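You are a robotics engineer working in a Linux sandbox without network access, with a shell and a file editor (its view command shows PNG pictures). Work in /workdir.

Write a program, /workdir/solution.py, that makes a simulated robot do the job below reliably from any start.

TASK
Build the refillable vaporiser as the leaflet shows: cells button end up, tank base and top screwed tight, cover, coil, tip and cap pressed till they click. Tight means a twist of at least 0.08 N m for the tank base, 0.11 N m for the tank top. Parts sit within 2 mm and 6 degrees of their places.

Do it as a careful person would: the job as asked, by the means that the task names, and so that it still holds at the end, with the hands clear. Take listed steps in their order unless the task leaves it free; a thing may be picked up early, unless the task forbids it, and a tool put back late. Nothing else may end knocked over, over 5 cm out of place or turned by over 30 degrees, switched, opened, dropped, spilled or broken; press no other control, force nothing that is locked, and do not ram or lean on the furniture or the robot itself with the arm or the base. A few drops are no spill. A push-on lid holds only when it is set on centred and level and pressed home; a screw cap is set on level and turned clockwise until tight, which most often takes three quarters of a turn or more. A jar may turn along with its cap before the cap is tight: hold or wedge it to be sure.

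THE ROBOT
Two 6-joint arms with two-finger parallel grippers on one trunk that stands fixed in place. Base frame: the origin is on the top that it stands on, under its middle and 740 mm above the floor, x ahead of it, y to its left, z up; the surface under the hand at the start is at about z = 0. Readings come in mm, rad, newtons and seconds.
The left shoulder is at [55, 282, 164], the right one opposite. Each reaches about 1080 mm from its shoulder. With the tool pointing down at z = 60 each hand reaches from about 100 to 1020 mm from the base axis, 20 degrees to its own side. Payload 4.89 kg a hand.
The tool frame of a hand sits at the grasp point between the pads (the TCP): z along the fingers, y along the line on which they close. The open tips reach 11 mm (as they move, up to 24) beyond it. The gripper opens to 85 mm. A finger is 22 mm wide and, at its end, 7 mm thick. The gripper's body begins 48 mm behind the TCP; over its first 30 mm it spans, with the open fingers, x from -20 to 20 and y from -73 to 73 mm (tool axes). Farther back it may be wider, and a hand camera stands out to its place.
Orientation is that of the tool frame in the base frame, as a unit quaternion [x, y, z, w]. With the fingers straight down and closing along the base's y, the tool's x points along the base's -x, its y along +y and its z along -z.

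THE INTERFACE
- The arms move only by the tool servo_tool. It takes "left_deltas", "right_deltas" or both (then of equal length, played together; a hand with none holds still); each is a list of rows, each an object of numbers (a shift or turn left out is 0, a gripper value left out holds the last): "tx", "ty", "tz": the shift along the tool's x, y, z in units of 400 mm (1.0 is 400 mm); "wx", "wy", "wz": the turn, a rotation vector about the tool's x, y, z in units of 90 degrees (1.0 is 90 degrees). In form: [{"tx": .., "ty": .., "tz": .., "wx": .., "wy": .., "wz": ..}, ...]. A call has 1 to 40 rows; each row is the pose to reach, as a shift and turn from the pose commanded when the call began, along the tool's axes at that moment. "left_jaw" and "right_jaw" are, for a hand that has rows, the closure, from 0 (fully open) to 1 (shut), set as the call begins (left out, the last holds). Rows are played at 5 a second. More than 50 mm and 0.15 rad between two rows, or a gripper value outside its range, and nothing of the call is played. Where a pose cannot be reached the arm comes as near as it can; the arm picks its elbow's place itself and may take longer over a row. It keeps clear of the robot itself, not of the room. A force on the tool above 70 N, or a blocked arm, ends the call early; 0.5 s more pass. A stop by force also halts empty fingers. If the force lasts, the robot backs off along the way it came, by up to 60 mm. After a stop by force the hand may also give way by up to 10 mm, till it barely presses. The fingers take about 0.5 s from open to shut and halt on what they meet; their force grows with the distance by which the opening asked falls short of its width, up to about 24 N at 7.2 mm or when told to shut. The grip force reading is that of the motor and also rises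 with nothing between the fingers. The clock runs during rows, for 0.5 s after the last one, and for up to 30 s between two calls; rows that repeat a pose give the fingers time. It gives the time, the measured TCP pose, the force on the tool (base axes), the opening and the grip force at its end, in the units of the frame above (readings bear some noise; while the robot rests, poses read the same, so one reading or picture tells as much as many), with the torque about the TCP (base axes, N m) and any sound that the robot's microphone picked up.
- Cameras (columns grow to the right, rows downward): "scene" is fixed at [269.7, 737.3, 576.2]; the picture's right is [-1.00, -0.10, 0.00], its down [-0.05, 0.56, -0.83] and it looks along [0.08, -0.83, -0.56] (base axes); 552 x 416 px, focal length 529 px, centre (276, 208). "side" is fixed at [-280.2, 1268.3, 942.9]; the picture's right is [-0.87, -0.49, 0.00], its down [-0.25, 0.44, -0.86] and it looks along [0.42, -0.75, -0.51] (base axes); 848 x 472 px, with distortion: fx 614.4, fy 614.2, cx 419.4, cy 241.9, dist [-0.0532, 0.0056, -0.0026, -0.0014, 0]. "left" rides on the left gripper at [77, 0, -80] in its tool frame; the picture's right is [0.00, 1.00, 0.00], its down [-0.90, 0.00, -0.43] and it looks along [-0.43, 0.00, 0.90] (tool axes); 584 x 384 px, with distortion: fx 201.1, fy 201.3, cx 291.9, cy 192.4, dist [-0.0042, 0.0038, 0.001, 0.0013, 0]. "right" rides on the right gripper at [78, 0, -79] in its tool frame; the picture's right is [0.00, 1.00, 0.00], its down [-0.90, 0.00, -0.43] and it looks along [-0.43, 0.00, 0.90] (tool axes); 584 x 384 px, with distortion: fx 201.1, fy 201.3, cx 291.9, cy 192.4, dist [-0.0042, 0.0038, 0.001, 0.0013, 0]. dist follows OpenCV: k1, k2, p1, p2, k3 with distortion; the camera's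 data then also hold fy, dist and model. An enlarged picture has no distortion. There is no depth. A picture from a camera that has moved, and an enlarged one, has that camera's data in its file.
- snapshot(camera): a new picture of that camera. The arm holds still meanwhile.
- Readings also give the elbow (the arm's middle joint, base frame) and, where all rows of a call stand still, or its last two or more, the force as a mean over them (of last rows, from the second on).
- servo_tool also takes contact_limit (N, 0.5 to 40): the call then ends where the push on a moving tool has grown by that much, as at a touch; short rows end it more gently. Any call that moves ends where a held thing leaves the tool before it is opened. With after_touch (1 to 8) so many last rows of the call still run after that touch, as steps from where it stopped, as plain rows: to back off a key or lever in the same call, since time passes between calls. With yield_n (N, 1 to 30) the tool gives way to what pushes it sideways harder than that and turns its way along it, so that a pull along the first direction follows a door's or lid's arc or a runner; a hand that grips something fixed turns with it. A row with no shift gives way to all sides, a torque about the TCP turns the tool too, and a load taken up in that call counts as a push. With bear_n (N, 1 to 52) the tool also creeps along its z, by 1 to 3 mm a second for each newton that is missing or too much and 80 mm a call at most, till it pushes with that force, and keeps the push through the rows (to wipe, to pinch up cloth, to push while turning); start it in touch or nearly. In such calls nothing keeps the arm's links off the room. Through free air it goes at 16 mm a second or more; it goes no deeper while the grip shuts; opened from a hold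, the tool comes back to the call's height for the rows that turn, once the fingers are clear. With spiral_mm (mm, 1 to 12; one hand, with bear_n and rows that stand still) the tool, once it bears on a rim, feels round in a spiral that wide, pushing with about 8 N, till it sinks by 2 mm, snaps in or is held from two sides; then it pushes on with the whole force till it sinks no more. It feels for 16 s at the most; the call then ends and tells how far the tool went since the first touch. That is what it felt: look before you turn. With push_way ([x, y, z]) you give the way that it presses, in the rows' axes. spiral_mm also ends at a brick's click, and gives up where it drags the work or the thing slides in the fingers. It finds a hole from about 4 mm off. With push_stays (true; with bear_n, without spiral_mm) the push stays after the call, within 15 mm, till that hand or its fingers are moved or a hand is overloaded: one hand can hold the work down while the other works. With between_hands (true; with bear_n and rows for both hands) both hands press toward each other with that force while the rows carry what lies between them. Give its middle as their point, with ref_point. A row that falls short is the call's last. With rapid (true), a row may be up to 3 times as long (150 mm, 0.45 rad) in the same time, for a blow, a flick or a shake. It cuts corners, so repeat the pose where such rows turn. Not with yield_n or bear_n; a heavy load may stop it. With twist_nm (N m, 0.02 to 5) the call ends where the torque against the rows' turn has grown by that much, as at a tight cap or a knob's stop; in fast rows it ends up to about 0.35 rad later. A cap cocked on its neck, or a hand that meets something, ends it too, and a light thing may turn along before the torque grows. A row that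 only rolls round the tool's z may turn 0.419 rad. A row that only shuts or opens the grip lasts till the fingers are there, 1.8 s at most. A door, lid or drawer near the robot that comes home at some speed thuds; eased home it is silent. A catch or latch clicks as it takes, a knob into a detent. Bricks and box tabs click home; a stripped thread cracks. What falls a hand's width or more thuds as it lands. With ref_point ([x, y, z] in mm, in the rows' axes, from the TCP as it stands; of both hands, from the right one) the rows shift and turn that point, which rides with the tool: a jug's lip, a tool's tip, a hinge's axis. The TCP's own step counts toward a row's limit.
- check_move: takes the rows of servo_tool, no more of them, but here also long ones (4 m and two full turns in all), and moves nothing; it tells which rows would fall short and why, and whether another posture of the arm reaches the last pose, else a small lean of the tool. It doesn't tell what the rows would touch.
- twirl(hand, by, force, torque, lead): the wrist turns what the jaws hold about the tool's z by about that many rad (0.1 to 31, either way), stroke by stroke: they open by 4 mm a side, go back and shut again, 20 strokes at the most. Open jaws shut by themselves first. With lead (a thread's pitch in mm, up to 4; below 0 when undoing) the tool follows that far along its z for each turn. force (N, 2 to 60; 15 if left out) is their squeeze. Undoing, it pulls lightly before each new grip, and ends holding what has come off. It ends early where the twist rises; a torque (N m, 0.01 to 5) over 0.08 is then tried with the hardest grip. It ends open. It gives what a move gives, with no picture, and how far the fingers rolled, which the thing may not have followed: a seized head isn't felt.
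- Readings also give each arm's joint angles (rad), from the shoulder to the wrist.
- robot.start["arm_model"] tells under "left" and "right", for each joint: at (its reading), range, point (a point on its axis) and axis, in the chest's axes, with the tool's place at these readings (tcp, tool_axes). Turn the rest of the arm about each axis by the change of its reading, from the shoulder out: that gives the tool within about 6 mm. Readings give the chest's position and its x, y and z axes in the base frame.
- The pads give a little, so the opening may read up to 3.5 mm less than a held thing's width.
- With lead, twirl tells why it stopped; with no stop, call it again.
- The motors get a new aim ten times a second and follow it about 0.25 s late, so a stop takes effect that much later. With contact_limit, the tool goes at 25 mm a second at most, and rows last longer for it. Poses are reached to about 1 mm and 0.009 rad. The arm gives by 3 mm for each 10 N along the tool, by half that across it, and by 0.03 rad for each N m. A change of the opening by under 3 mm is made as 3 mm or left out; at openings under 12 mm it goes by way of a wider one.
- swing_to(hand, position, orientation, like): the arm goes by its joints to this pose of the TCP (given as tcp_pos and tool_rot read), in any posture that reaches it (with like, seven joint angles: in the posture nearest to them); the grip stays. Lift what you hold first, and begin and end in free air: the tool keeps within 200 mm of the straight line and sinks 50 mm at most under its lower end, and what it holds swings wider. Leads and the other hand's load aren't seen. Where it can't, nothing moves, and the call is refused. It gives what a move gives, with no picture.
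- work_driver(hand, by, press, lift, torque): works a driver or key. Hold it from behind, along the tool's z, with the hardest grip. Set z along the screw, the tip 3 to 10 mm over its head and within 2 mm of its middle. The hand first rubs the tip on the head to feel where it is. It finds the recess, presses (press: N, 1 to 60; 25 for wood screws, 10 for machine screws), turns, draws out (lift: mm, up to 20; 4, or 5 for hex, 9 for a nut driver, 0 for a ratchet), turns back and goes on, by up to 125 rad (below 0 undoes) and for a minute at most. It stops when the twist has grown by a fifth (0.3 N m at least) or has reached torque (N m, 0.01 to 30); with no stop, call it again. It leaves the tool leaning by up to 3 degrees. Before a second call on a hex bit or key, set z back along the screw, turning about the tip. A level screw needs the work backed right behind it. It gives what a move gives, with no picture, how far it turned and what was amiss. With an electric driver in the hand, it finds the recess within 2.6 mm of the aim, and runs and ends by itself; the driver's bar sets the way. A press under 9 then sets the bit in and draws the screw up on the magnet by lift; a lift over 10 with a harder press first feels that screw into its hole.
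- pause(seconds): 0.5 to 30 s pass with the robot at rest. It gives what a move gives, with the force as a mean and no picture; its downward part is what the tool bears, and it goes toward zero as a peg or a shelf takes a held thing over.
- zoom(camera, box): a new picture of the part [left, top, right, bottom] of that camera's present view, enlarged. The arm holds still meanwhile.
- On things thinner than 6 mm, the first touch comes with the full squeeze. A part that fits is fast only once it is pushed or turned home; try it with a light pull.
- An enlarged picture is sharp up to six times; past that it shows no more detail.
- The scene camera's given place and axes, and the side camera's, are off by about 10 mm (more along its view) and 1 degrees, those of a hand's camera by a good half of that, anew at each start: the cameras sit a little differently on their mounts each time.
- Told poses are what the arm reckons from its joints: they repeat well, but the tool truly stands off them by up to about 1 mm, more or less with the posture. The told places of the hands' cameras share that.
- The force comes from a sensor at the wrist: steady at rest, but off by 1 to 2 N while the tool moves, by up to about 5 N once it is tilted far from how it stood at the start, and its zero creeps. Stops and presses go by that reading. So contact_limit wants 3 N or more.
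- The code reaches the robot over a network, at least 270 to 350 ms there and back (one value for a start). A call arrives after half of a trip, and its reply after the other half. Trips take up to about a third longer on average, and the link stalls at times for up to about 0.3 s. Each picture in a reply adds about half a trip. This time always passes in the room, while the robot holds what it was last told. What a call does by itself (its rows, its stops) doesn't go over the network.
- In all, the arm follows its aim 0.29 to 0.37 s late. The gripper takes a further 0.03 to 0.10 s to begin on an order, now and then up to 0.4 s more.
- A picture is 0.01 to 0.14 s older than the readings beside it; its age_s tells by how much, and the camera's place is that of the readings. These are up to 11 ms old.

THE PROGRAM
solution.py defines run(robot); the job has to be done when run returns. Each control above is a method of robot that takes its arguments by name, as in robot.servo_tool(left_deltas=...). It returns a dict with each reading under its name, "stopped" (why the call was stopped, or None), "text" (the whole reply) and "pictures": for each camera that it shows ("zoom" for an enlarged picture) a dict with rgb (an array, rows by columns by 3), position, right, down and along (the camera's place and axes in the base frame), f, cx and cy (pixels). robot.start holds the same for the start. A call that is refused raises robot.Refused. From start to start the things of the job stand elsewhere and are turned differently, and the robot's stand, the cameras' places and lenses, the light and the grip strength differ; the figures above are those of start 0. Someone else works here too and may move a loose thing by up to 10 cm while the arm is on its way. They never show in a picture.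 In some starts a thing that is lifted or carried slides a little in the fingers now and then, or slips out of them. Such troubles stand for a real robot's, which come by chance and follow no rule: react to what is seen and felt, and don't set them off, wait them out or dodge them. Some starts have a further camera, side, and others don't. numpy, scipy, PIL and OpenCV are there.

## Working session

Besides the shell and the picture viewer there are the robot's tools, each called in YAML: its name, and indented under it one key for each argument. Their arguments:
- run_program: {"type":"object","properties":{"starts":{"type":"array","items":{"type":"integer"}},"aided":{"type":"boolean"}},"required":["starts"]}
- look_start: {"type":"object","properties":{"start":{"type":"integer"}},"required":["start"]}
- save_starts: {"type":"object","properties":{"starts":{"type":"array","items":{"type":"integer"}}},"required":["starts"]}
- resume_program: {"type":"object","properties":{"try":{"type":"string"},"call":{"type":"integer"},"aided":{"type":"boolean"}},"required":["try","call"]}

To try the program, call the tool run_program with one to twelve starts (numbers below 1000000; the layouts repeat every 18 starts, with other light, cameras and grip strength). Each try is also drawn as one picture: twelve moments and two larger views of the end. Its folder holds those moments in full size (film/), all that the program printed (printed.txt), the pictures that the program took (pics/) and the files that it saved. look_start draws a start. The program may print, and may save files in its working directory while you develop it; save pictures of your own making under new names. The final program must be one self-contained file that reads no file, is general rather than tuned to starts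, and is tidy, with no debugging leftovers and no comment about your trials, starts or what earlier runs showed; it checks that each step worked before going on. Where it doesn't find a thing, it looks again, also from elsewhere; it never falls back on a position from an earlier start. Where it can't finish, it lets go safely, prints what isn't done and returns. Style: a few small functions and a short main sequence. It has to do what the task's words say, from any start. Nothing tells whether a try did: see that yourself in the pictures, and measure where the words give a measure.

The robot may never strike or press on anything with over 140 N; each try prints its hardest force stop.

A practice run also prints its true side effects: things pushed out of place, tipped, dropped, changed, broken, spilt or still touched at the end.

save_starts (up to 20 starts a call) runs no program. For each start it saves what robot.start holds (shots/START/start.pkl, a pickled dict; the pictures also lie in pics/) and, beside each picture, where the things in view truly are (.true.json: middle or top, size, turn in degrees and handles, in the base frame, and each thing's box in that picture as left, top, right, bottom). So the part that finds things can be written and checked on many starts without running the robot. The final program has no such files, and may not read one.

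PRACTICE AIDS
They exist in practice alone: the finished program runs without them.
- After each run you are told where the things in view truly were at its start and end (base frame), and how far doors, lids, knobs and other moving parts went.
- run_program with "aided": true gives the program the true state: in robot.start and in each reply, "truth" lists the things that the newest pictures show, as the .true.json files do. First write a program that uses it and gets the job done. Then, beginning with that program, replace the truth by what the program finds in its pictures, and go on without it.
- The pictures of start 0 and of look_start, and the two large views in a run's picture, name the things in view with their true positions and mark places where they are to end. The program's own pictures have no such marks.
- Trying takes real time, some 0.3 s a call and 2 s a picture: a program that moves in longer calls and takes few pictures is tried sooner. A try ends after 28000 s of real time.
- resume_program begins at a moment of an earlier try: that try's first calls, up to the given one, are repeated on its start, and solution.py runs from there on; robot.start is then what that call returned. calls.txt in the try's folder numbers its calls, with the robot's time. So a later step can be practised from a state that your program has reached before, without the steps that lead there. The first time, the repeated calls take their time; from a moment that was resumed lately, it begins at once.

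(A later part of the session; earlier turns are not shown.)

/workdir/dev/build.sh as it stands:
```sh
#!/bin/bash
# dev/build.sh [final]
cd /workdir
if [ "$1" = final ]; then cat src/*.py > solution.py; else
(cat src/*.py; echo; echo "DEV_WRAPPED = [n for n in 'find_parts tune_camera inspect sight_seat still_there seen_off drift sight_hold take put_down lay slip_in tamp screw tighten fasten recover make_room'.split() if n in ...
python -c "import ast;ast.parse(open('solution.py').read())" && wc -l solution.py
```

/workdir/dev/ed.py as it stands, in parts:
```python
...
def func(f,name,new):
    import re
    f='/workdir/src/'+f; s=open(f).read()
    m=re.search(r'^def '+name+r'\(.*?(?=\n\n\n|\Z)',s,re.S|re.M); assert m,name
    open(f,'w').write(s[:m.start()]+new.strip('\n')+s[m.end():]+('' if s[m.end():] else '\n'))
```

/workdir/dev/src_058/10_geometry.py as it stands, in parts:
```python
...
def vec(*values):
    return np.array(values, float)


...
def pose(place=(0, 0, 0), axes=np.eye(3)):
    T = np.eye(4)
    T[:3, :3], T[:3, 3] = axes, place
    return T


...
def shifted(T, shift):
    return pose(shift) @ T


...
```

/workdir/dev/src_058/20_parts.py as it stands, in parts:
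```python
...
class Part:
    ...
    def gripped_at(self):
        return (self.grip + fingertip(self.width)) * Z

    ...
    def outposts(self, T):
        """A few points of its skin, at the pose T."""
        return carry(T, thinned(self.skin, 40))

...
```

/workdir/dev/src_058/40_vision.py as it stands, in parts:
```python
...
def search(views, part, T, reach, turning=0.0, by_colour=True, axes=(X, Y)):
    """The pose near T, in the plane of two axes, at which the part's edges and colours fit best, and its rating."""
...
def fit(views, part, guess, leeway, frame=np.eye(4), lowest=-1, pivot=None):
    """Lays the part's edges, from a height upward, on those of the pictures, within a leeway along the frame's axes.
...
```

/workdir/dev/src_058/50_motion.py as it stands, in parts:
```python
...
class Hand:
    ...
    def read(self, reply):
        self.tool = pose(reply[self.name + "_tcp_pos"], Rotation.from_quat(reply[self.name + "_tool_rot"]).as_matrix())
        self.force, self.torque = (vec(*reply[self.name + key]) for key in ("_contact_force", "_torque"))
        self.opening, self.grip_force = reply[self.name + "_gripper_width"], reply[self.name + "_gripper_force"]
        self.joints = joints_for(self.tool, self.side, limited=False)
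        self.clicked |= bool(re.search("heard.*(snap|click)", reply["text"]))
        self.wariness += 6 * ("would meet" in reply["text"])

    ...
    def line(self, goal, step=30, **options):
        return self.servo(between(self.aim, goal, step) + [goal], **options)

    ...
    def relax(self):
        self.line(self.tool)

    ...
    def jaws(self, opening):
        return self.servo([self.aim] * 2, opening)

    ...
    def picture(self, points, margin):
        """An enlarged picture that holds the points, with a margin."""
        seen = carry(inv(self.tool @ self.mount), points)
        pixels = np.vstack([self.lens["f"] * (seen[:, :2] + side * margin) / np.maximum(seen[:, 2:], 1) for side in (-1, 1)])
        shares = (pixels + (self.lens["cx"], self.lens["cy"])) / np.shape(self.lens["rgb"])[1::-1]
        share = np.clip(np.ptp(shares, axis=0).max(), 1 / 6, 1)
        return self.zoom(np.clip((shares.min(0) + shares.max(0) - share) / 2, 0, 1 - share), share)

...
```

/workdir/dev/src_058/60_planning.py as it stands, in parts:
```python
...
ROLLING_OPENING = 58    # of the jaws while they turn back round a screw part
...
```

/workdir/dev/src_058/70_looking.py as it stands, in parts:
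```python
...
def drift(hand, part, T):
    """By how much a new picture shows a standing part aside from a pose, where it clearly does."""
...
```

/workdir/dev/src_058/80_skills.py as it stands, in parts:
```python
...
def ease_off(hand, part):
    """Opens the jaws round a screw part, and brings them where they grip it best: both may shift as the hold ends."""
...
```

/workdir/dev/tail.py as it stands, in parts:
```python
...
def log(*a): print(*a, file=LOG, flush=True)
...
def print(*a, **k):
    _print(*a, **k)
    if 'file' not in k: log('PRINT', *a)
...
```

```bash
cd /workdir; awk '/^SCREW body tank top/{p=1} /^TAMP body tank top/{p=0} p' runs/058_start98/log.txt | grep -v -E "search drift|^DRIFT" | awk '/fit k.*drift/{c++; if(c%4!=3) next} {print}' | sed -E 's/ +/ /g; s/ z\[[^]]*\]//; s/moved \[[^]]*\] 0.0deg//' | cut -c1-140 | head -60
```

```text
SCREW body tank top cpu 160
 #465 t954 l32 bear=9 twist=0.07 p 172.2 174.6 150.8 F -2.7 3.3 8.9 Tz 0.0 w 30.0 44.2 
 #466 t956 l2 p 172.1 174.6 150.9 F -1 1.5 0.8 Tz -0.03 w 30.0 44.3 
 #467 t957 l2 jaw=58 p 172.2 174.5 151.5 F -1 1.2 -0.2 Tz -0.03 w 58.4 0.1 
 fit k[155] drift tank top borne 0.61  -> [172.1 174.5 112.9] yaw 0.0 (vs truth@468 [ 0.1 -0.5 -1.1] tilt 0 yaw -151.0)
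 #469 t960 l2 p 172.2 174.5 151.5 F -0.7 0.9 -0.2 Tz -0.03 w 58.4 0.0 
 #470 t964 l17 p 172.4 174.2 152 F -0.1 0.7 -0.2 Tz -0.04 w 58.4 0.0 
 #471 t966 l2 jaw=21 p 172.2 174.4 152.1 F -0.6 1.7 0.9 Tz -0.03 w 29.6 36.0 
 #472 t976 l31 bear=9 twist=0.07 p 172.7 174.2 151.2 F -2.3 3.5 8.4 Tz -0.01 w 29.6 37.0 
 #473 t978 l2 p 172.6 174.3 151.2 F -0.5 1.3 0.2 Tz -0.03 w 29.6 36.4 
 #474 t979 l2 jaw=58 p 172.6 174.3 151.2 F -0.7 0.9 -0.1 Tz -0.03 w 57.6 0.0 
 fit k[159] drift tank top borne 0.65  -> [171.9 174.4 112. ] yaw 0.0 (vs truth@475 [-0.1 -0.6 -1. ] tilt 0 yaw -117.0)
 #476 t982 l2 p 172.6 174.3 151.2 F -0.5 0.7 -0.6 Tz -0.04 w 57.6 0.1 
 #477 t986 l17 p 172.7 174.5 151.4 F -0.4 0.8 -0.6 Tz -0.03 w 57.6 0.0 
 #478 t988 l2 jaw=21 p 172.5 174.7 151.7 F -1.4 2.6 0.9 Tz -0.03 w 30.0 36.3 
 #479 t1000 l31 bear=9 twist=0.07 p 172.9 174.6 150.8 F -3.6 2.5 10.9 Tz 0.0 w 30.0 36.6 
 #480 t1001 l2 p 172.9 174.5 150.8 F -1.1 1.1 0.3 Tz -0.03 w 30.0 36.3 
 #481 t1003 l2 jaw=58 p 172.9 174.5 150.8 F -0.6 1.7 -0.1 Tz -0.03 w 57.6 0.1 
 fit k[163] drift tank top borne 0.72  -> [175.3 187.2 111.8] yaw 0.0 (vs truth@482 [ 0.3 -0.8 -1.2] tilt 0 yaw -91.0)
 #483 t1005 l2 p 174.9 186.9 150.7 F -0.4 0.8 -0.2 Tz -0.04 w 58.0 0.1 
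 #484 t1010 l17 p 175.1 187.1 150.3 F -0.8 1.2 -0.4 Tz -0.03 w 58.0 0.1 
 #485 t1012 l2 jaw=21 p 175.1 187.5 151 F -0.2 2 0 Tz -0.02 w 30.0 43.3 
 #486 t1020 l31 bear=9 twist=0.07 p 175.2 187 149.9 F -2.1 3.7 8 Tz -0.01 w 30.0 44.0 
 #487 t1021 l2 p 174.9 186.9 149.9 F 0.2 1.9 0.2 Tz -0.03 w 30.0 44.0 
 #488 t1023 l2 jaw=58 p 175 186.9 149.9 F -0.8 1.2 -0.1 Tz -0.05 w 58.4 0.1 
 fit k[167] drift tank top borne 0.64  -> [171.4 192.9 110.2] yaw 0.0 (vs truth@489 [-0.6 -0.1 -1.8] tilt 0 yaw -60.0)
 #490 t1025 l2 p 172.1 191.9 149.6 F -0.6 0.6 -0.7 Tz -0.03 w 58.4 0.0 
 #491 t1030 l17 p 172.5 192.7 149.9 F -0.6 0.8 -0.4 Tz -0.04 w 58.4 0.0 
 #492 t1032 l2 jaw=21 p 172.3 192.9 150.3 F -0.5 1 -0.3 Tz -0.05 w 29.6 43.5 
 #493 t1038 l32 bear=9 twist=0.07 p 172.4 193.1 149.7 F -0.6 1.6 0.2 Tz -0.07 w 29.6 43.3 stopped in row 21 the torque grew by the amount as
 #494 t1040 l2 p 172.5 193.1 149.7 F -1.2 1.4 -0.3 Tz -0.06 w 29.6 43.9 
 #495 t1041 l2 jaw=58 p 172.5 193.1 149.7 F -0.4 1.1 -0.8 Tz -0.03 w 58.4 0.0 
 fit k[171] drift tank top borne 0.71  -> [165.2 193.2 110.7] yaw 0.0 (vs truth@496 [ 0.2 0.2 -0.3] tilt 0 yaw 94.0)
 #497 t1043 l2 p 165 193.3 149.6 F -0.4 0.6 0 Tz -0.04 w 58.4 0.1 
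 #498 t1045 l3 p 165.1 193.3 149.6 F -0.3 1 -0.1 Tz -0.04 w 58.4 0.0 
TIGHTEN tank top cpu 162
 #499 t1046 l0 seconds=0.5 p 165.1 193.3 149.6 F -0.8 1.2 0 Tz -0.04 w 58.4 0.1 
 #500 t1049 l2 jaw=21 p 164.6 193.5 149.8 F -0.8 1.1 -0.4 Tz -0.04 w 29.6 43.9 
 #501 t1050 l3 bear=13 p 164.9 193.5 149.7 F -4.4 3.7 13.5 Tz 0.04 w 29.6 44.4 
 #502 t1052 l3 bear=14 p 164.8 193.4 149.7 F -3.7 3.9 13.5 Tz 0.06 w 29.6 44.3 
 #503 t1054 l3 bear=15 p 164.9 193.4 149.7 F -4.2 3.4 13.6 Tz 0.1 w 29.6 44.8 
 #504 t1055 l3 bear=16 p 165 193.4 149.7 F -4.4 4.9 16.4 Tz 0.13 w 29.6 44.1 
 #505 t1057 l3 bear=17 p 165.2 193.4 149.7 F -4.9 4.5 16.7 Tz 0.17 w 29.6 44.0 
 #506 t1058 l2 p 165.3 193.5 149.7 F -1.7 1.5 -0.1 Tz 0.02 w 29.6 44.3 
 #507 t1060 l2 jaw=58 p 165.3 193.5 149.7 F -1.1 1 -0.5 Tz -0.06 w 58.4 0.0 
 fit k[175] drift tank top borne 0.69  -> [165.6 193.5 110.5] yaw 0.0 (vs truth@508 [ 0.6 -0.5 -0.5] tilt 0 yaw 74.0)
 #509 t1062 l2 p 165.3 193.5 149.7 F -0.6 1 -0.3 Tz -0.05 w 58.4 0.0 
```

```bash
cd /workdir; python - <<'E'
import sys; sys.path.insert(0,'dev')
from ed import sub, func
func('70_looking.py','drift','''def drift(hand, part, T):
    """By how much a new picture shows a standing part aside from a pose, or under it, where it clearly does."""
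    view = hand.picture(part.outposts(T), 18)
    guesses = [T] + [search([view], part, shifted(T, z * Z), 13, by_colour=False)[0] for z in (-4, -2, 0)]
    found, borne = max((fit([view], part, guess, vec(1, 1, 1.5, 0, 0, 0), lowest=4) for guess in guesses),
                       key=lambda pair: pair[1])
    shift = (found - T)[:3, 3] * (borne > .55)
    return vec(*shift[:2] * (norm(shift[:2]) > 2.5), min(shift[2] + 1, 0))
''')
func('80_skills.py','ease_off','''def ease_off(hand, part):
    """Opens the jaws round a screw part, and brings them where they grip it best: both may shift as the hold ends."""
    hand.relax()
    goal = hand.tool
    if hand.grasp is not None:
        goal = goal @ hand.grasp.hold @ pose(part.gripped_at(), hand.grasp.hold[:3, :3].T)
    hand.jaws(ROLLING_OPENING)
    hand.grasp = None
    goal = shifted(goal, drift(hand, part, pose(goal[:3, 3] - part.gripped_at())))
    goal = shifted(goal, max((part.seat + part.gripped_at())[2] - goal[2, 3], 0) * Z)
    for _ in range(3):
        hand.line(goal)
        if abs(hand.tool - goal)[2, 3] < .8:
            break
''')
E
grep -n "^SCREW\|^PRINT" runs/058_start95/log.txt; awk '/^SCREW body tank top/{p=1} /^TAMP body tank top/{p=0} p' runs/058_start95/log.txt | grep -E "bear|jaw=2" | cut -c1-110 | head -30; grep -B12 -A3 "PRINT Setback: the tank top has slipped" runs/058_start95/log.txt | cut -c1-170
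```

```text
229:SCREW body tank base cpu 98
715:PRINT Setback: the tank top has slipped out
776:SCREW body tank top cpu 198
947:PRINT Setback: the drip tip has slipped out
1138:PRINT The vaporiser is built.
   #526 t1099 l21 bear=9 twist=0.07 p 135.9 208.9 151.1 F -1.8 0.8 8.4 Tz -0.02 w 29.9 41.2 
   #532 t1109 l2 jaw=21 p 135.8 208.9 152.3 F 1.4 -1.6 1.1 Tz -0.04 w 29.9 40.8 
   #533 t1115 l16 bear=9 twist=0.07 p 135.8 208.7 151.9 F -1.7 0.5 9.3 Tz 0.0 w 29.9 41.2 
   #539 t1128 l2 jaw=21 p 135.4 208.8 153.6 F 0.6 -1.8 0.6 Tz -0.04 w 29.7 41.6 
   #540 t1134 l16 bear=9 twist=0.07 p 135.2 209.8 153.7 F -4.3 1 7.7 Tz -0.03 w 29.7 41.3 
   #548 t1148 l2 jaw=21 p 136 208.9 154.3 F 0.5 0 0.5 Tz -0.03 w 29.7 41.2 
   #549 t1153 l16 bear=9 twist=0.07 p 135.9 209 154 F -2.4 2.2 6.6 Tz -0.05 w 29.7 40.9 
   #555 t1164 l2 jaw=21 p 135.7 208.2 154.7 F 0.8 -1.9 1.6 Tz -0.04 w 29.3 40.7 
   #556 t1174 l31 bear=9 twist=0.07 p 136.3 208.6 153.5 F 1.5 -0.2 9.4 Tz 0.0 w 29.3 41.0 
   #562 t1186 l2 jaw=21 p 135.9 208.8 154.8 F 1 -0.2 0.8 Tz -0.03 w 29.3 41.1 
   #563 t1192 l16 bear=9 twist=0.07 p 135.3 209.2 154.2 F -0.8 0.5 7.4 Tz -0.05 w 29.3 41.2 
   #570 t1207 l2 jaw=21 p 136.4 209 155.7 F -0.5 -1.4 1.2 Tz -0.02 w 29.3 41.2 
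   #571 t1216 l31 bear=9 twist=0.07 p 136.7 207.8 154.3 F -0.9 -1.5 9.4 Tz -0.02 w 29.3 41.3 
   #579 t1233 l2 jaw=21 p 136.1 209.6 155.1 F 0 -1.2 0.7 Tz -0.02 w 29.3 41.0 
   #580 t1235 l31 bear=9 twist=0.07 p 135.6 209.4 154.8 F 0.3 -1.4 1.1 Tz -0.09 w 29.3 41.4 stopped in row 4 t
   #587 t1245 l2 jaw=21 p 135.5 209.4 154.9 F 0.2 -0.2 0.9 Tz -0.04 w 29.3 41.4 
   #588 t1247 l3 bear=13 p 135.5 209 154.7 F -1.6 0.5 10.9 Tz 0.17 w 29.3 41.2 
TAKE cpu 153
   #456 t945 l5 jaw=42 p 219.8 -19.6 60.3 F 0 -0.6 2 Tz 0.0 w 42.5 0.0 
STILL_THERE tank top cpu 153
  fit k[160] still_there tank top borne 0.65 moved [-0.35 -0.2  -0.19] 0.0deg -> [219.2 -19.7  -0.2] yaw 0.0 z[0.0, -0.0, 1.0] (vs truth@457 [ 0.2 -0.7 -0.2] tilt 0 yaw -
   #458 t948 l6 contact=5 p 220 -19.8 36.8 F 0.5 -0.9 1 Tz -0.02 w 42.5 0.0 
STILL_THERE tank top cpu 153
  fit k[161] still_there tank top borne 0.67 moved [-0.25 -0.15 -0.14] 0.0deg -> [219.3 -19.6  -0.1] yaw 0.0 z[0.0, -0.0, 1.0] (vs truth@459 [ 0.3 -0.6 -0.1] tilt 0 yaw -
SIGHT_HOLD tank top cpu 153
  fit k[162] sight_hold tank top borne 0.73 moved [-0.13  0.02  0.67] 0.3deg -> [219.8 -19.4  -0.7] yaw -0.0 z[-0.005, -0.003, 1.0] (vs truth@460 [ 0.7 -0.4 -0.7] tilt 0 
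  fit k[163] sight_hold tank top borne 0.73 moved [-0.43  0.02  0.67] 2.4deg -> [219.7 -19.4  -0.7] yaw -0.0 z[-0.004, -0.002, 1.0] (vs truth@460 [ 0.7 -0.4 -0.7] tilt 0 
   #461 t951 l2 jaw=21 p 220 -19.9 37 F 0.8 -1 1.4 Tz -0.05 w 29.9 41.4 
   #462 t952 l4  p 219.5 -19.2 60.9 F 1.1 -0.7 0 Tz -0.02 w 18.7 0.0 stopped in row 4 the held thing left the tool
PRINT Setback: the tank top has slipped out
RECOVER body cpu 153
   #463 t954 l2 jaw=42 p 219.5 -19.2 60.9 F 1.2 -0.4 0 Tz -0.03 w 42.0 0.0 
   #464 t956 l4  p 219.6 -19.5 100.7 F 1 -1.1 0.6 Tz -0.05 w 42.0 0.1 
```

```bash
cd /workdir; python - <<'E'
import re,glob,collections
C=collections.defaultdict(list)
for d in sorted(sum((glob.glob(f'/workdir/runs/{a}*') for a in '048 051 058'.split()),[])):
    L=open(d+'/log.txt').read().split('\n'); part=None
    for l in L:
        if l.startswith('LAY'): part=' '.join(l.split()[2:-2])
        elif l.startswith(('FASTEN','PRINT')): part=None
        elif part and 'sight_hold' in l and 'tilt' in l:
            C[part].append(int(re.search(r'tilt (\d+)',l)[1])); part=None
for k,v in C.items(): print(k,len(v),sorted(collections.Counter(v).items()))
E
dev/build.sh
```

```text
first cell 24 [(0, 16), (1, 8)]
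second cell 24 [(0, 16), (1, 8)]
cover 24 [(0, 24)]
tank base 24 [(0, 13), (1, 8), (2, 2), (6, 1)]
air ring 24 [(0, 11), (1, 9), (2, 4)]
coil 24 [(0, 21), (1, 3)]
seal ring 23 [(0, 10), (1, 6), (2, 2), (3, 1), (4, 1), (7, 1), (9, 1), (33, 1)]
tube 24 [(0, 24)]
tank top 24 [(0, 19), (1, 5)]
drip tip 23 [(0, 14), (1, 9)]
dust cap 23 [(0, 22), (1, 1)]
1848 solution.py
```

run_program:
  starts: [113,116,120,112,122,128,133,118]
  aided: true

```text
start 113: the program ran to its end; ended at 1790 s after 761 calls; force stops 0; side effects: none; picture: runs/059_start113/film.png
truly, at the start (base frame, mm): vaporiser body middle [162.0, 196.0, 38.0], turned 148.0 degrees; battery cell middle [353.0, 190.0, 33.0], turned -129.0 degrees; battery cell middle [180.0, 22.0, 33.0], turned -130.0 degrees; air ring middle [234.0, -179.0, 17.0], turned -90.0 degrees; seal ring middle [234.0, -231.0, 16.0], turned -90.0 degrees; tank tube middle [256.0, -43.0, 13.0], turned 100.0 degrees; cell cover middle [320.0, -1.0, 8.0], turned -95.0 degrees; tank base middle [260.0, -310.0, 15.0], turned 129.0 degrees; heating coil middle [140.0, -28.0, 6.0], turned 118.0 degrees; tank top middle [74.0, -55.0, 12.0], turned -170.0 degrees; drip tip middle [310.0, -88.0, 8.0], turned -151.0 degrees; dust cap middle [134.0, -241.0, 7.0], turned -64.0 degrees; leaflet middle [530.0, -51.0, 133.0], turned -89.0 degrees; leaflet middle [508.0, 565.0, 133.0], turned -90.0 degrees; dosing plunger middle [284.0, 350.0, 63.0], turned -90.0 degrees; dosing plunger middle [284.0, 394.0, 63.0], turned -90.0 degrees
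truly, at the end (base frame, mm): vaporiser body middle [400.0, 219.0, 38.0], turned -86.0 degrees; battery cell middle [400.0, 223.0, 39.0], turned -36.0 degrees; air ring middle [402.0, 193.0, 89.0], turned 83.0 degrees; seal ring middle [402.0, 193.0, 95.0], turned -90.0 degrees; tank tube middle [402.0, 193.0, 110.0], turned 104.0 degrees; cell cover middle [399.0, 235.0, 68.0], turned 94.0 degrees; tank base middle [402.0, 193.0, 87.0], turned 127.0 degrees; tank top middle [402.0, 193.0, 123.0], turned -147.0 degrees; drip tip middle [402.0, 193.0, 140.0], turned -25.0 degrees; dust cap middle [402.0, 193.0, 147.0], turned 48.0 degrees; dosing plunger middle [284.0, 306.0, 63.0], turned -90.0 degrees; dosing plunger middle [284.0, 350.0, 63.0], turned -90.0 degrees; dosing plunger middle [284.0, 394.0, 63.0], turned -90.0 degrees; leaflet middle [530.0, -51.0, 133.0], turned -89.0 degrees; thumb nut middle [194.0, 315.0, 9.0], turned -90.0 degrees; thumb nut middle [194.0, 385.0, 9.0], turned -90.0 degrees
Setback: the left arm finds no free way
Setback: the left arm finds no free way
Setback: the seal ring has slipped out
Setback: the seal ring has slipped out
The vaporiser is built.

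start 116: the program ran to its end; ended at 1409 s after 676 calls; force stops 0; side effects: none; picture: runs/059_start116/film.png
truly, at the start (base frame, mm): vaporiser body middle [186.0, 156.0, 38.0], turned 126.0 degrees; battery cell middle [338.0, 213.0, 33.0], turned -79.0 degrees; battery cell middle [98.0, 59.0, 33.0], turned 161.0 degrees; air ring middle [234.0, -79.0, 17.0], turned -90.0 degrees; seal ring middle [234.0, -131.0, 16.0], turned -90.0 degrees; tank tube middle [247.0, 336.0, 13.0], turned 142.0 degrees; cell cover middle [189.0, 36.0, 8.0], turned -138.0 degrees; tank base middle [148.0, -43.0, 15.0], turned -57.0 degrees; heating coil middle [48.0, 114.0, 6.0], turned -63.0 degrees; tank top middle [126.0, -107.0, 12.0], turned 49.0 degrees; drip tip middle [198.0, -214.0, 8.0], turned -9.0 degrees; dust cap middle [424.0, -186.0, 7.0], turned 96.0 degrees; leaflet middle [508.0, 87.0, 133.0], turned -95.0 degrees; dosing plunger middle [284.0, 406.0, 63.0], turned -90.0 degrees; dosing plunger middle [284.0, 450.0, 63.0], turned -90.0 degrees; dosing plunger middle [284.0, 494.0, 63.0], turned -90.0 degrees
truly, at the end (base frame, mm): vaporiser body middle [186.0, 155.0, 38.0], turned 124.0 degrees; battery cell middle [189.0, 151.0, 39.0], turned -105.0 degrees; battery cell middle [202.0, 131.0, 39.0], turned -150.0 degrees; air ring middle [172.0, 176.0, 89.0], turned -56.0 degrees; seal ring middle [172.0, 176.0, 95.0], turned -129.0 degrees; tank tube middle [172.0, 176.0, 110.0], turned 154.0 degrees; cell cover middle [195.0, 141.0, 68.0], turned -56.0 degrees; tank base middle [172.0, 176.0, 87.0], turned -54.0 degrees; tank top middle [172.0, 176.0, 123.0], turned 57.0 degrees; drip tip middle [172.0, 176.0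, 140.0], turned 17.0 degrees; dust cap middle [172.0, 176.0, 147.0], turned 128.0 degrees; dosing plunger middle [284.0, 406.0, 63.0], turned -90.0 degrees; thumb nut middle [194.0, 415.0, 9.0], turned -90.0 degrees; dosing plunger middle [284.0, 450.0, 63.0], turned -90.0 degrees; dosing plunger middle [284.0, 494.0, 63.0], turned -90.0 degrees; leaflet middle [508.0, 87.0, 133.0], turned -95.0 degrees
Setback: the cover has slipped out
The vaporiser is built.

start 120: the program ran to its end; ended at 1142 s after 548 calls; force stops 0; side effects: none; picture: runs/059_start120/film.png
truly, at the start (base frame, mm): vaporiser body middle [277.0, 17.0, 38.0], turned 28.0 degrees; battery cell middle [230.0, 151.0, 33.0], turned -22.0 degrees; battery cell middle [165.0, -83.0, 33.0], turned 99.0 degrees; air ring middle [234.0, -179.0, 17.0], turned -90.0 degrees; seal ring middle [234.0, -231.0, 16.0], turned -90.0 degrees; tank tube middle [100.0, -102.0, 13.0], turned -90.0 degrees; cell cover middle [102.0, 106.0, 8.0], turned 52.0 degrees; tank base middle [291.0, -87.0, 15.0], turned 62.0 degrees; heating coil middle [158.0, -291.0, 6.0], turned -56.0 degrees; tank top middle [83.0, -189.0, 12.0], turned -52.0 degrees; drip tip middle [139.0, -181.0, 8.0], turned -85.0 degrees; dust cap middle [-28.0, -207.0, 7.0], turned -95.0 degrees; leaflet middle [505.0, 14.0, 133.0], turned -97.0 degrees; dosing plunger middle [284.0, 306.0, 63.0], turned -90.0 degrees; dosing plunger middle [284.0, 350.0, 63.0], turned -90.0 degrees
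truly, at the end (base frame, mm): vaporiser body middle [279.0, 19.0, 38.0], turned 20.0 degrees; battery cell middle [253.0, 9.0, 39.0], turned -17.0 degrees; battery cell middle [275.0, 17.0, 39.0], turned 119.0 degrees; air ring middle [303.0, 27.0, 89.0], turned -12.0 degrees; seal ring middle [303.0, 27.0, 95.0], turned -68.0 degrees; tank tube middle [303.0, 27.0, 110.0], turned -80.0 degrees; cell cover middle [264.0, 13.0, 68.0], turned -160.0 degrees; tank base middle [303.0, 27.0, 87.0], turned 97.0 degrees; tank top middle [303.0, 27.0, 123.0], turned -45.0 degrees; drip tip middle [303.0, 27.0, 140.0], turned -66.0 degrees; dust cap middle [303.0, 27.0, 147.0], turned -104.0 degrees; leaflet middle [505.0, 14.0, 133.0], turned -97.0 degrees; dosing plunger middle [284.0, 306.0, 63.0], turned -90.0 degrees; dosing plunger middle [284.0, 350.0, 63.0], turned -90.0 degrees; thumb nut middle [194.0, 315.0, 9.0], turned -90.0 degrees; dosing plunger middle [284.0, 394.0, 63.0], turned -90.0 degrees
The vaporiser is built.

start 112: the program ran to its end; ended at 1259 s after 605 calls; force stops 0; side effects: none; picture: runs/059_start112/film.png
truly, at the start (base frame, mm): vaporiser body middle [351.0, 21.0, 38.0], turned 108.0 degrees; battery cell middle [252.0, 211.0, 33.0], turned 112.0 degrees; battery cell middle [278.0, 0.0, 33.0], turned -154.0 degrees; air ring middle [284.0, -129.0, 17.0], turned -90.0 degrees; seal ring middle [284.0, -181.0, 16.0], turned -90.0 degrees; tank tube middle [172.0, 215.0, 13.0], turned -78.0 degrees; cell cover middle [157.0, -4.0, 8.0], turned -89.0 degrees; tank base middle [183.0, -168.0, 15.0], turned 97.0 degrees; heating coil middle [314.0, -259.0, 6.0], turned 74.0 degrees; tank top middle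 [224.0, -110.0, 12.0], turned -159.0 degrees; drip tip middle [232.0, -275.0, 8.0], turned -100.0 degrees; dust cap middle [310.0, -72.0, 7.0], turned -146.0 degrees; leaflet middle [549.0, 43.0, 133.0], turned -89.0 degrees; dosing plunger middle [334.0, 356.0, 63.0], turned -90.0 degrees; dosing plunger middle [334.0, 400.0, 63.0], turned -90.0 degrees; dosing plunger middle [334.0, 444.0, 63.0], turned -90.0 degrees
truly, at the end (base frame, mm): vaporiser body middle [353.0, 21.0, 38.0], turned 109.0 degrees; battery cell middle [362.0, -5.0, 39.0], turned 132.0 degrees; battery cell middle [354.0, 17.0, 39.0], turned -119.0 degrees; air ring middle [344.0, 45.0, 89.0], turned -88.0 degrees; seal ring middle [344.0, 45.0, 95.0], turned -91.0 degrees; tank tube middle [344.0, 45.0, 110.0], turned -88.0 degrees; cell cover middle [358.0, 6.0, 68.0], turned -70.0 degrees; tank base middle [344.0, 45.0, 87.0], turned 116.0 degrees; heating coil middle [344.0, 45.0, 106.0], turned 143.0 degrees; tank top middle [344.0, 45.0, 123.0], turned -133.0 degrees; drip tip middle [344.0, 45.0, 140.0], turned -129.0 degrees; dust cap middle [344.0, 45.0, 147.0], turned -158.0 degrees; leaflet middle [549.0, 43.0, 133.0], turned -89.0 degrees; dosing plunger middle [334.0, 356.0, 63.0], turned -90.0 degrees; dosing plunger middle [334.0, 400.0, 63.0], turned -90.0 degrees; thumb nut middle [244.0, 365.0, 9.0], turned -90.0 degrees
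The vaporiser is built.

start 122: the program ran to its end; ended at 2937 s after 1511 calls; force stops 0; side effects: none; picture: runs/059_start122/film.png
truly, at the start (base frame, mm): vaporiser body middle [148.0, -269.0, 38.0], turned 39.0 degrees; battery cell middle [202.0, 141.0, 33.0], turned 145.0 degrees; battery cell middle [266.0, 61.0, 33.0], turned -29.0 degrees; air ring middle [234.0, -129.0, 17.0], turned -90.0 degrees; seal ring middle [234.0, -181.0, 16.0], turned -90.0 degrees; tank tube middle [146.0, 187.0, 13.0], turned -13.0 degrees; cell cover middle [51.0, 97.0, 8.0], turned -81.0 degrees; tank base middle [242.0, -46.0, 15.0], turned -92.0 degrees; heating coil middle [193.0, 115.0, 6.0], turned 2.0 degrees; tank top middle [282.0, 12.0, 12.0], turned 160.0 degrees; drip tip middle [124.0, -56.0, 8.0], turned -22.0 degrees; dust cap middle [362.0, 42.0, 7.0], turned 85.0 degrees; leaflet middle [528.0, -2.0, 133.0], turned -89.0 degrees
truly, at the end (base frame, mm): vaporiser body middle [441.0, 302.0, 38.0], turned 119.0 degrees; battery cell middle [454.0, 277.0, 39.0], turned -141.0 degrees; battery cell middle [443.0, 298.0, 39.0], turned 44.0 degrees; air ring middle [428.0, 324.0, 89.0], turned -26.0 degrees; seal ring middle [228.0, -182.0, 14.0], turned -116.0 degrees; tank tube middle [146.0, 187.0, 13.0], turned -13.0 degrees; cell cover middle [449.0, 288.0, 68.0], turned -61.0 degrees; tank base middle [429.0, 324.0, 87.0], turned 12.0 degrees; heating coil middle [429.0, 324.0, 106.0], turned 11.0 degrees; tank top middle [282.0, 12.0, 12.0], turned 160.0 degrees; drip tip middle [124.0, -56.0, 8.0], turned -22.0 degrees; dust cap middle [362.0, 42.0, 7.0], turned 85.0 degrees; leaflet middle [528.0, -2.0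, 133.0], turned -89.0 degrees; dosing plunger middle [284.0, 356.0, 63.0], turned -90.0 degrees
Setback: the left arm fell short: stopped in row 5 (left hand): the held thing left the tool; the commanded pose is now the measured one
Setback: the fingers met something on their way to the air ring
Setback: the fingers met something on their way to the air ring
Setback: the fingers met something on their way to the air ring
Setback: the seal ring is not where it was seen
Setback: the seal ring is not where it was seen
Not done: seal ring, tube, tank top, drip tip, dust cap

start 128: the program ran to its end; ended at 1242 s after 596 calls; force stops 0; side effects: none; picture: runs/059_start128/film.png
truly, at the start (base frame, mm): vaporiser body middle [256.0, 112.0, 38.0], turned -58.0 degrees; battery cell middle [272.0, 200.0, 33.0], turned 115.0 degrees; battery cell middle [408.0, 95.0, 33.0], turned -95.0 degrees; air ring middle [334.0, -79.0, 17.0], turned -90.0 degrees; seal ring middle [334.0, -131.0, 16.0], turned -90.0 degrees; tank tube middle [470.0, 67.0, 13.0], turned -39.0 degrees; cell cover middle [447.0, -12.0, 8.0], turned 94.0 degrees; tank base middle [353.0, -220.0, 15.0], turned -71.0 degrees; heating coil middle [300.0, 27.0, 6.0], turned -60.0 degrees; tank top middle [574.0, -209.0, 12.0], turned -86.0 degrees; drip tip middle [364.0, 141.0, 8.0], turned -123.0 degrees; dust cap middle [274.0, -237.0, 7.0], turned 28.0 degrees; leaflet middle [614.0, 41.0, 133.0], turned -89.0 degrees; dosing plunger middle [384.0, 406.0, 63.0], turned -90.0 degrees; dosing plunger middle [384.0, 450.0, 63.0], turned -90.0 degrees; dosing plunger middle [384.0, 494.0, 63.0], turned -90.0 degrees
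truly, at the end (base frame, mm): vaporiser body middle [262.0, 110.0, 38.0], turned -63.0 degrees; battery cell middle [260.0, 114.0, 39.0], turned 142.0 degrees; battery cell middle [249.0, 135.0, 39.0], turned -98.0 degrees; air ring middle [273.0, 87.0, 89.0], turned -49.0 degrees; seal ring middle [273.0, 87.0, 95.0], turned -65.0 degrees; tank tube middle [273.0, 87.0, 110.0], turned -43.0 degrees; cell cover middle [255.0, 124.0, 68.0], turned 117.0 degrees; tank base middle [274.0, 87.0, 87.0], turned -58.0 degrees; heating coil middle [274.0, 87.0, 106.0], turned 64.0 degrees; tank top middle [274.0, 87.0, 123.0], turned -90.0 degrees; drip tip middle [274.0, 87.0, 140.0], turned -44.0 degrees; dust cap middle [274.0, 87.0, 147.0], turned 85.0 degrees; leaflet middle [614.0, 41.0, 133.0], turned -89.0 degrees; dosing plunger middle [384.0, 406.0, 63.0], turned -90.0 degrees; thumb nut middle [294.0, 415.0, 9.0], turned -90.0 degrees; dosing plunger middle [384.0, 450.0, 63.0], turned -90.0 degrees
Setback: the tank top has moved
The vaporiser is built.

start 133: the program ran to its end; ended at 1187 s after 588 calls; force stops 0; side effects: none; picture: runs/059_start133/film.png
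truly, at the start (base frame, mm): vaporiser body middle [160.0, 22.0, 38.0], turned 24.0 degrees; battery cell middle [388.0, 10.0, 33.0], turned -75.0 degrees; battery cell middle [214.0, 97.0, 33.0], turned 111.0 degrees; air ring middle [284.0, -229.0, 17.0], turned -90.0 degrees; seal ring middle [284.0, -281.0, 16.0], turned -90.0 degrees; tank tube middle [269.0, 62.0, 13.0], turned -67.0 degrees; cell cover middle [346.0, -57.0, 8.0], turned 32.0 degrees; tank base middle [254.0, -2.0, 15.0], turned -172.0 degrees; heating coil middle [151.0, -379.0, 6.0], turned 56.0 degrees; tank top middle [236.0, -152.0, 12.0], turned -179.0 degrees; drip tip middle [166.0, -191.0, 8.0], turned -119.0 degrees; dust cap middle [270.0, -455.0, 7.0], turned 74.0 degrees; leaflet middle [555.0, -7.0, 133.0], turned -83.0 degrees; dosing plunger middle [334.0, 256.0, 63.0], turned -90.0 degrees; dosing plunger middle [334.0, 300.0, 63.0], turned -90.0 degrees; dosing plunger middle [334.0, 344.0, 63.0], turned -90.0 degrees
truly, at the end (base frame, mm): vaporiser body middle [162.0, 24.0, 38.0], turned 17.0 degrees; battery cell middle [136.0, 15.0, 39.0], turned -73.0 degrees; battery cell middle [158.0, 23.0, 39.0], turned 98.0 degrees; air ring middle [186.0, 31.0, 89.0], turned -132.0 degrees; seal ring middle [187.0, 31.0, 95.0], turned -169.0 degrees; tank tube middle [187.0, 31.0, 110.0], turned -108.0 degrees; cell cover middle [147.0, 19.0, 68.0], turned 17.0 degrees; tank base middle [187.0, 31.0, 87.0], turned -170.0 degrees; tank top middle [187.0, 31.0, 123.0], turned 170.0 degrees; drip tip middle [187.0, 31.0, 140.0], turned -145.0 degrees; dust cap middle [187.0, 31.0, 147.0], turned -2.0 degrees; dosing plunger middle [334.0, 256.0, 63.0], turned -90.0 degrees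; thumb nut middle [244.0, 265.0, 9.0], turned -90.0 degrees; dosing plunger middle [334.0, 300.0, 63.0], turned -90.0 degrees; dosing plunger middle [334.0, 344.0, 63.0], turned -90.0 degrees; thumb nut middle [244.0, 335.0, 9.0], turned -90.0 degrees
The vaporiser is built.

start 118: the program ran to its end; ended at 1283 s after 783 calls; force stops 0; side effects: none; picture: runs/059_start118/film.png
truly, at the start (base frame, mm): vaporiser body middle [338.0, 322.0, 38.0], turned 129.0 degrees; battery cell middle [258.0, 316.0, 33.0], turned -73.0 degrees; battery cell middle [180.0, -54.0, 33.0], turned -34.0 degrees; air ring middle [234.0, -79.0, 17.0], turned -90.0 degrees; seal ring middle [234.0, -131.0, 16.0], turned -90.0 degrees; tank tube middle [220.0, -234.0, 13.0], turned 144.0 degrees; cell cover middle [266.0, 126.0, 8.0], turned -10.0 degrees; tank base middle [178.0, -113.0, 15.0], turned 6.0 degrees; heating coil middle [129.0, 104.0, 6.0], turned 47.0 degrees; tank top middle [203.0, 66.0, 12.0], turned -27.0 degrees; drip tip middle [198.0, 137.0, 8.0], turned -26.0 degrees; dust cap middle [156.0, 13.0, 7.0], turned 139.0 degrees; dosing plunger middle [284.0, 494.0, 63.0], turned -90.0 degrees; dosing plunger middle [284.0, 450.0, 63.0], turned -90.0 degrees; dosing plunger middle [284.0, 406.0, 63.0], turned -90.0 degrees; leaflet middle [508.0, 665.0, 133.0], turned -90.0 degrees
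truly, at the end (base frame, mm): vaporiser body middle [463.0, -201.0, 38.0], turned 22.0 degrees; battery cell middle [459.0, -203.0, 39.0], turned -125.0 degrees; battery cell middle [437.0, -212.0, 39.0], turned -12.0 degrees; air ring middle [487.0, -192.0, 89.0], turned -97.0 degrees; seal ring middle [487.0, -192.0, 95.0], turned -7.0 degrees; tank tube middle [487.0, -192.0, 110.0], turned -138.0 degrees; cell cover middle [448.0, -207.0, 68.0], turned 21.0 degrees; tank base middle [487.0, -192.0, 87.0], turned 118.0 degrees; heating coil middle [487.0, -192.0, 106.0], turned 122.0 degrees; tank top middle [180.0, 6.0, 12.0], turned 30.0 degrees; drip tip middle [198.0, 137.0, 8.0], turned -26.0 degrees; dust cap middle [153.0, 14.0, 7.0], turned 139.0 degrees; leaflet middle [513.0, 90.0, 133.0], turned -84.0 degrees; dosing plunger middle [284.0, 406.0, 63.0], turned -90.0 degrees; dosing plunger middle [284.0, 450.0, 63.0], turned -90.0 degrees; dosing plunger middle [284.0, 494.0, 63.0], turned -90.0 degrees
Setback: the left arm fell short: stopped in row 5 (left hand): the held thing left the tool; the commanded pose is now the measured one
Setback: there is no way to take the body
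Setback: too little of the bench can be seen
Setback: too little of the bench can be seen
Setback: too little of the bench can be seen
Setback: too little of the bench can be seen
Setback: too little of the bench can be seen
Setback: too little of the bench can be seen
Setback: too little of the bench can be seen
Setback: too little of the bench can be seen
Setback: too little of the bench can be seen
Setback: too little of the bench can be seen
Setback: too little of the bench can be seen
Setback: too little of the bench can be seen
Setback: too little of the bench can be seen
Setback: too little of the bench can be seen
Setback: too little of the bench can be seen
Setback: too little of the bench can be seen
Setback: too little of the bench can be seen
Setback: too little of the bench can be seen
Setback: too little of the bench can be seen
Setback: too little of the bench can be seen
Setback: too little of the bench can be seen
Setback: too little of the bench can be seen
Setback: too little of the bench can be seen
Setback: too little of the bench can be seen
Setback: too little of the bench can be seen
Setback: too little of the bench can be seen
Not done: tank top, drip tip, dust cap
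```

```bash
cd /workdir; wc -l src/*.py
```

```text
   89 src/10_geometry.py
  246 src/20_parts.py
   88 src/30_arm.py
  275 src/40_vision.py
   91 src/45_chart.py
  239 src/50_motion.py
  230 src/60_planning.py
  153 src/70_looking.py
  249 src/80_skills.py
   98 src/90_main.py
 1758 total
```

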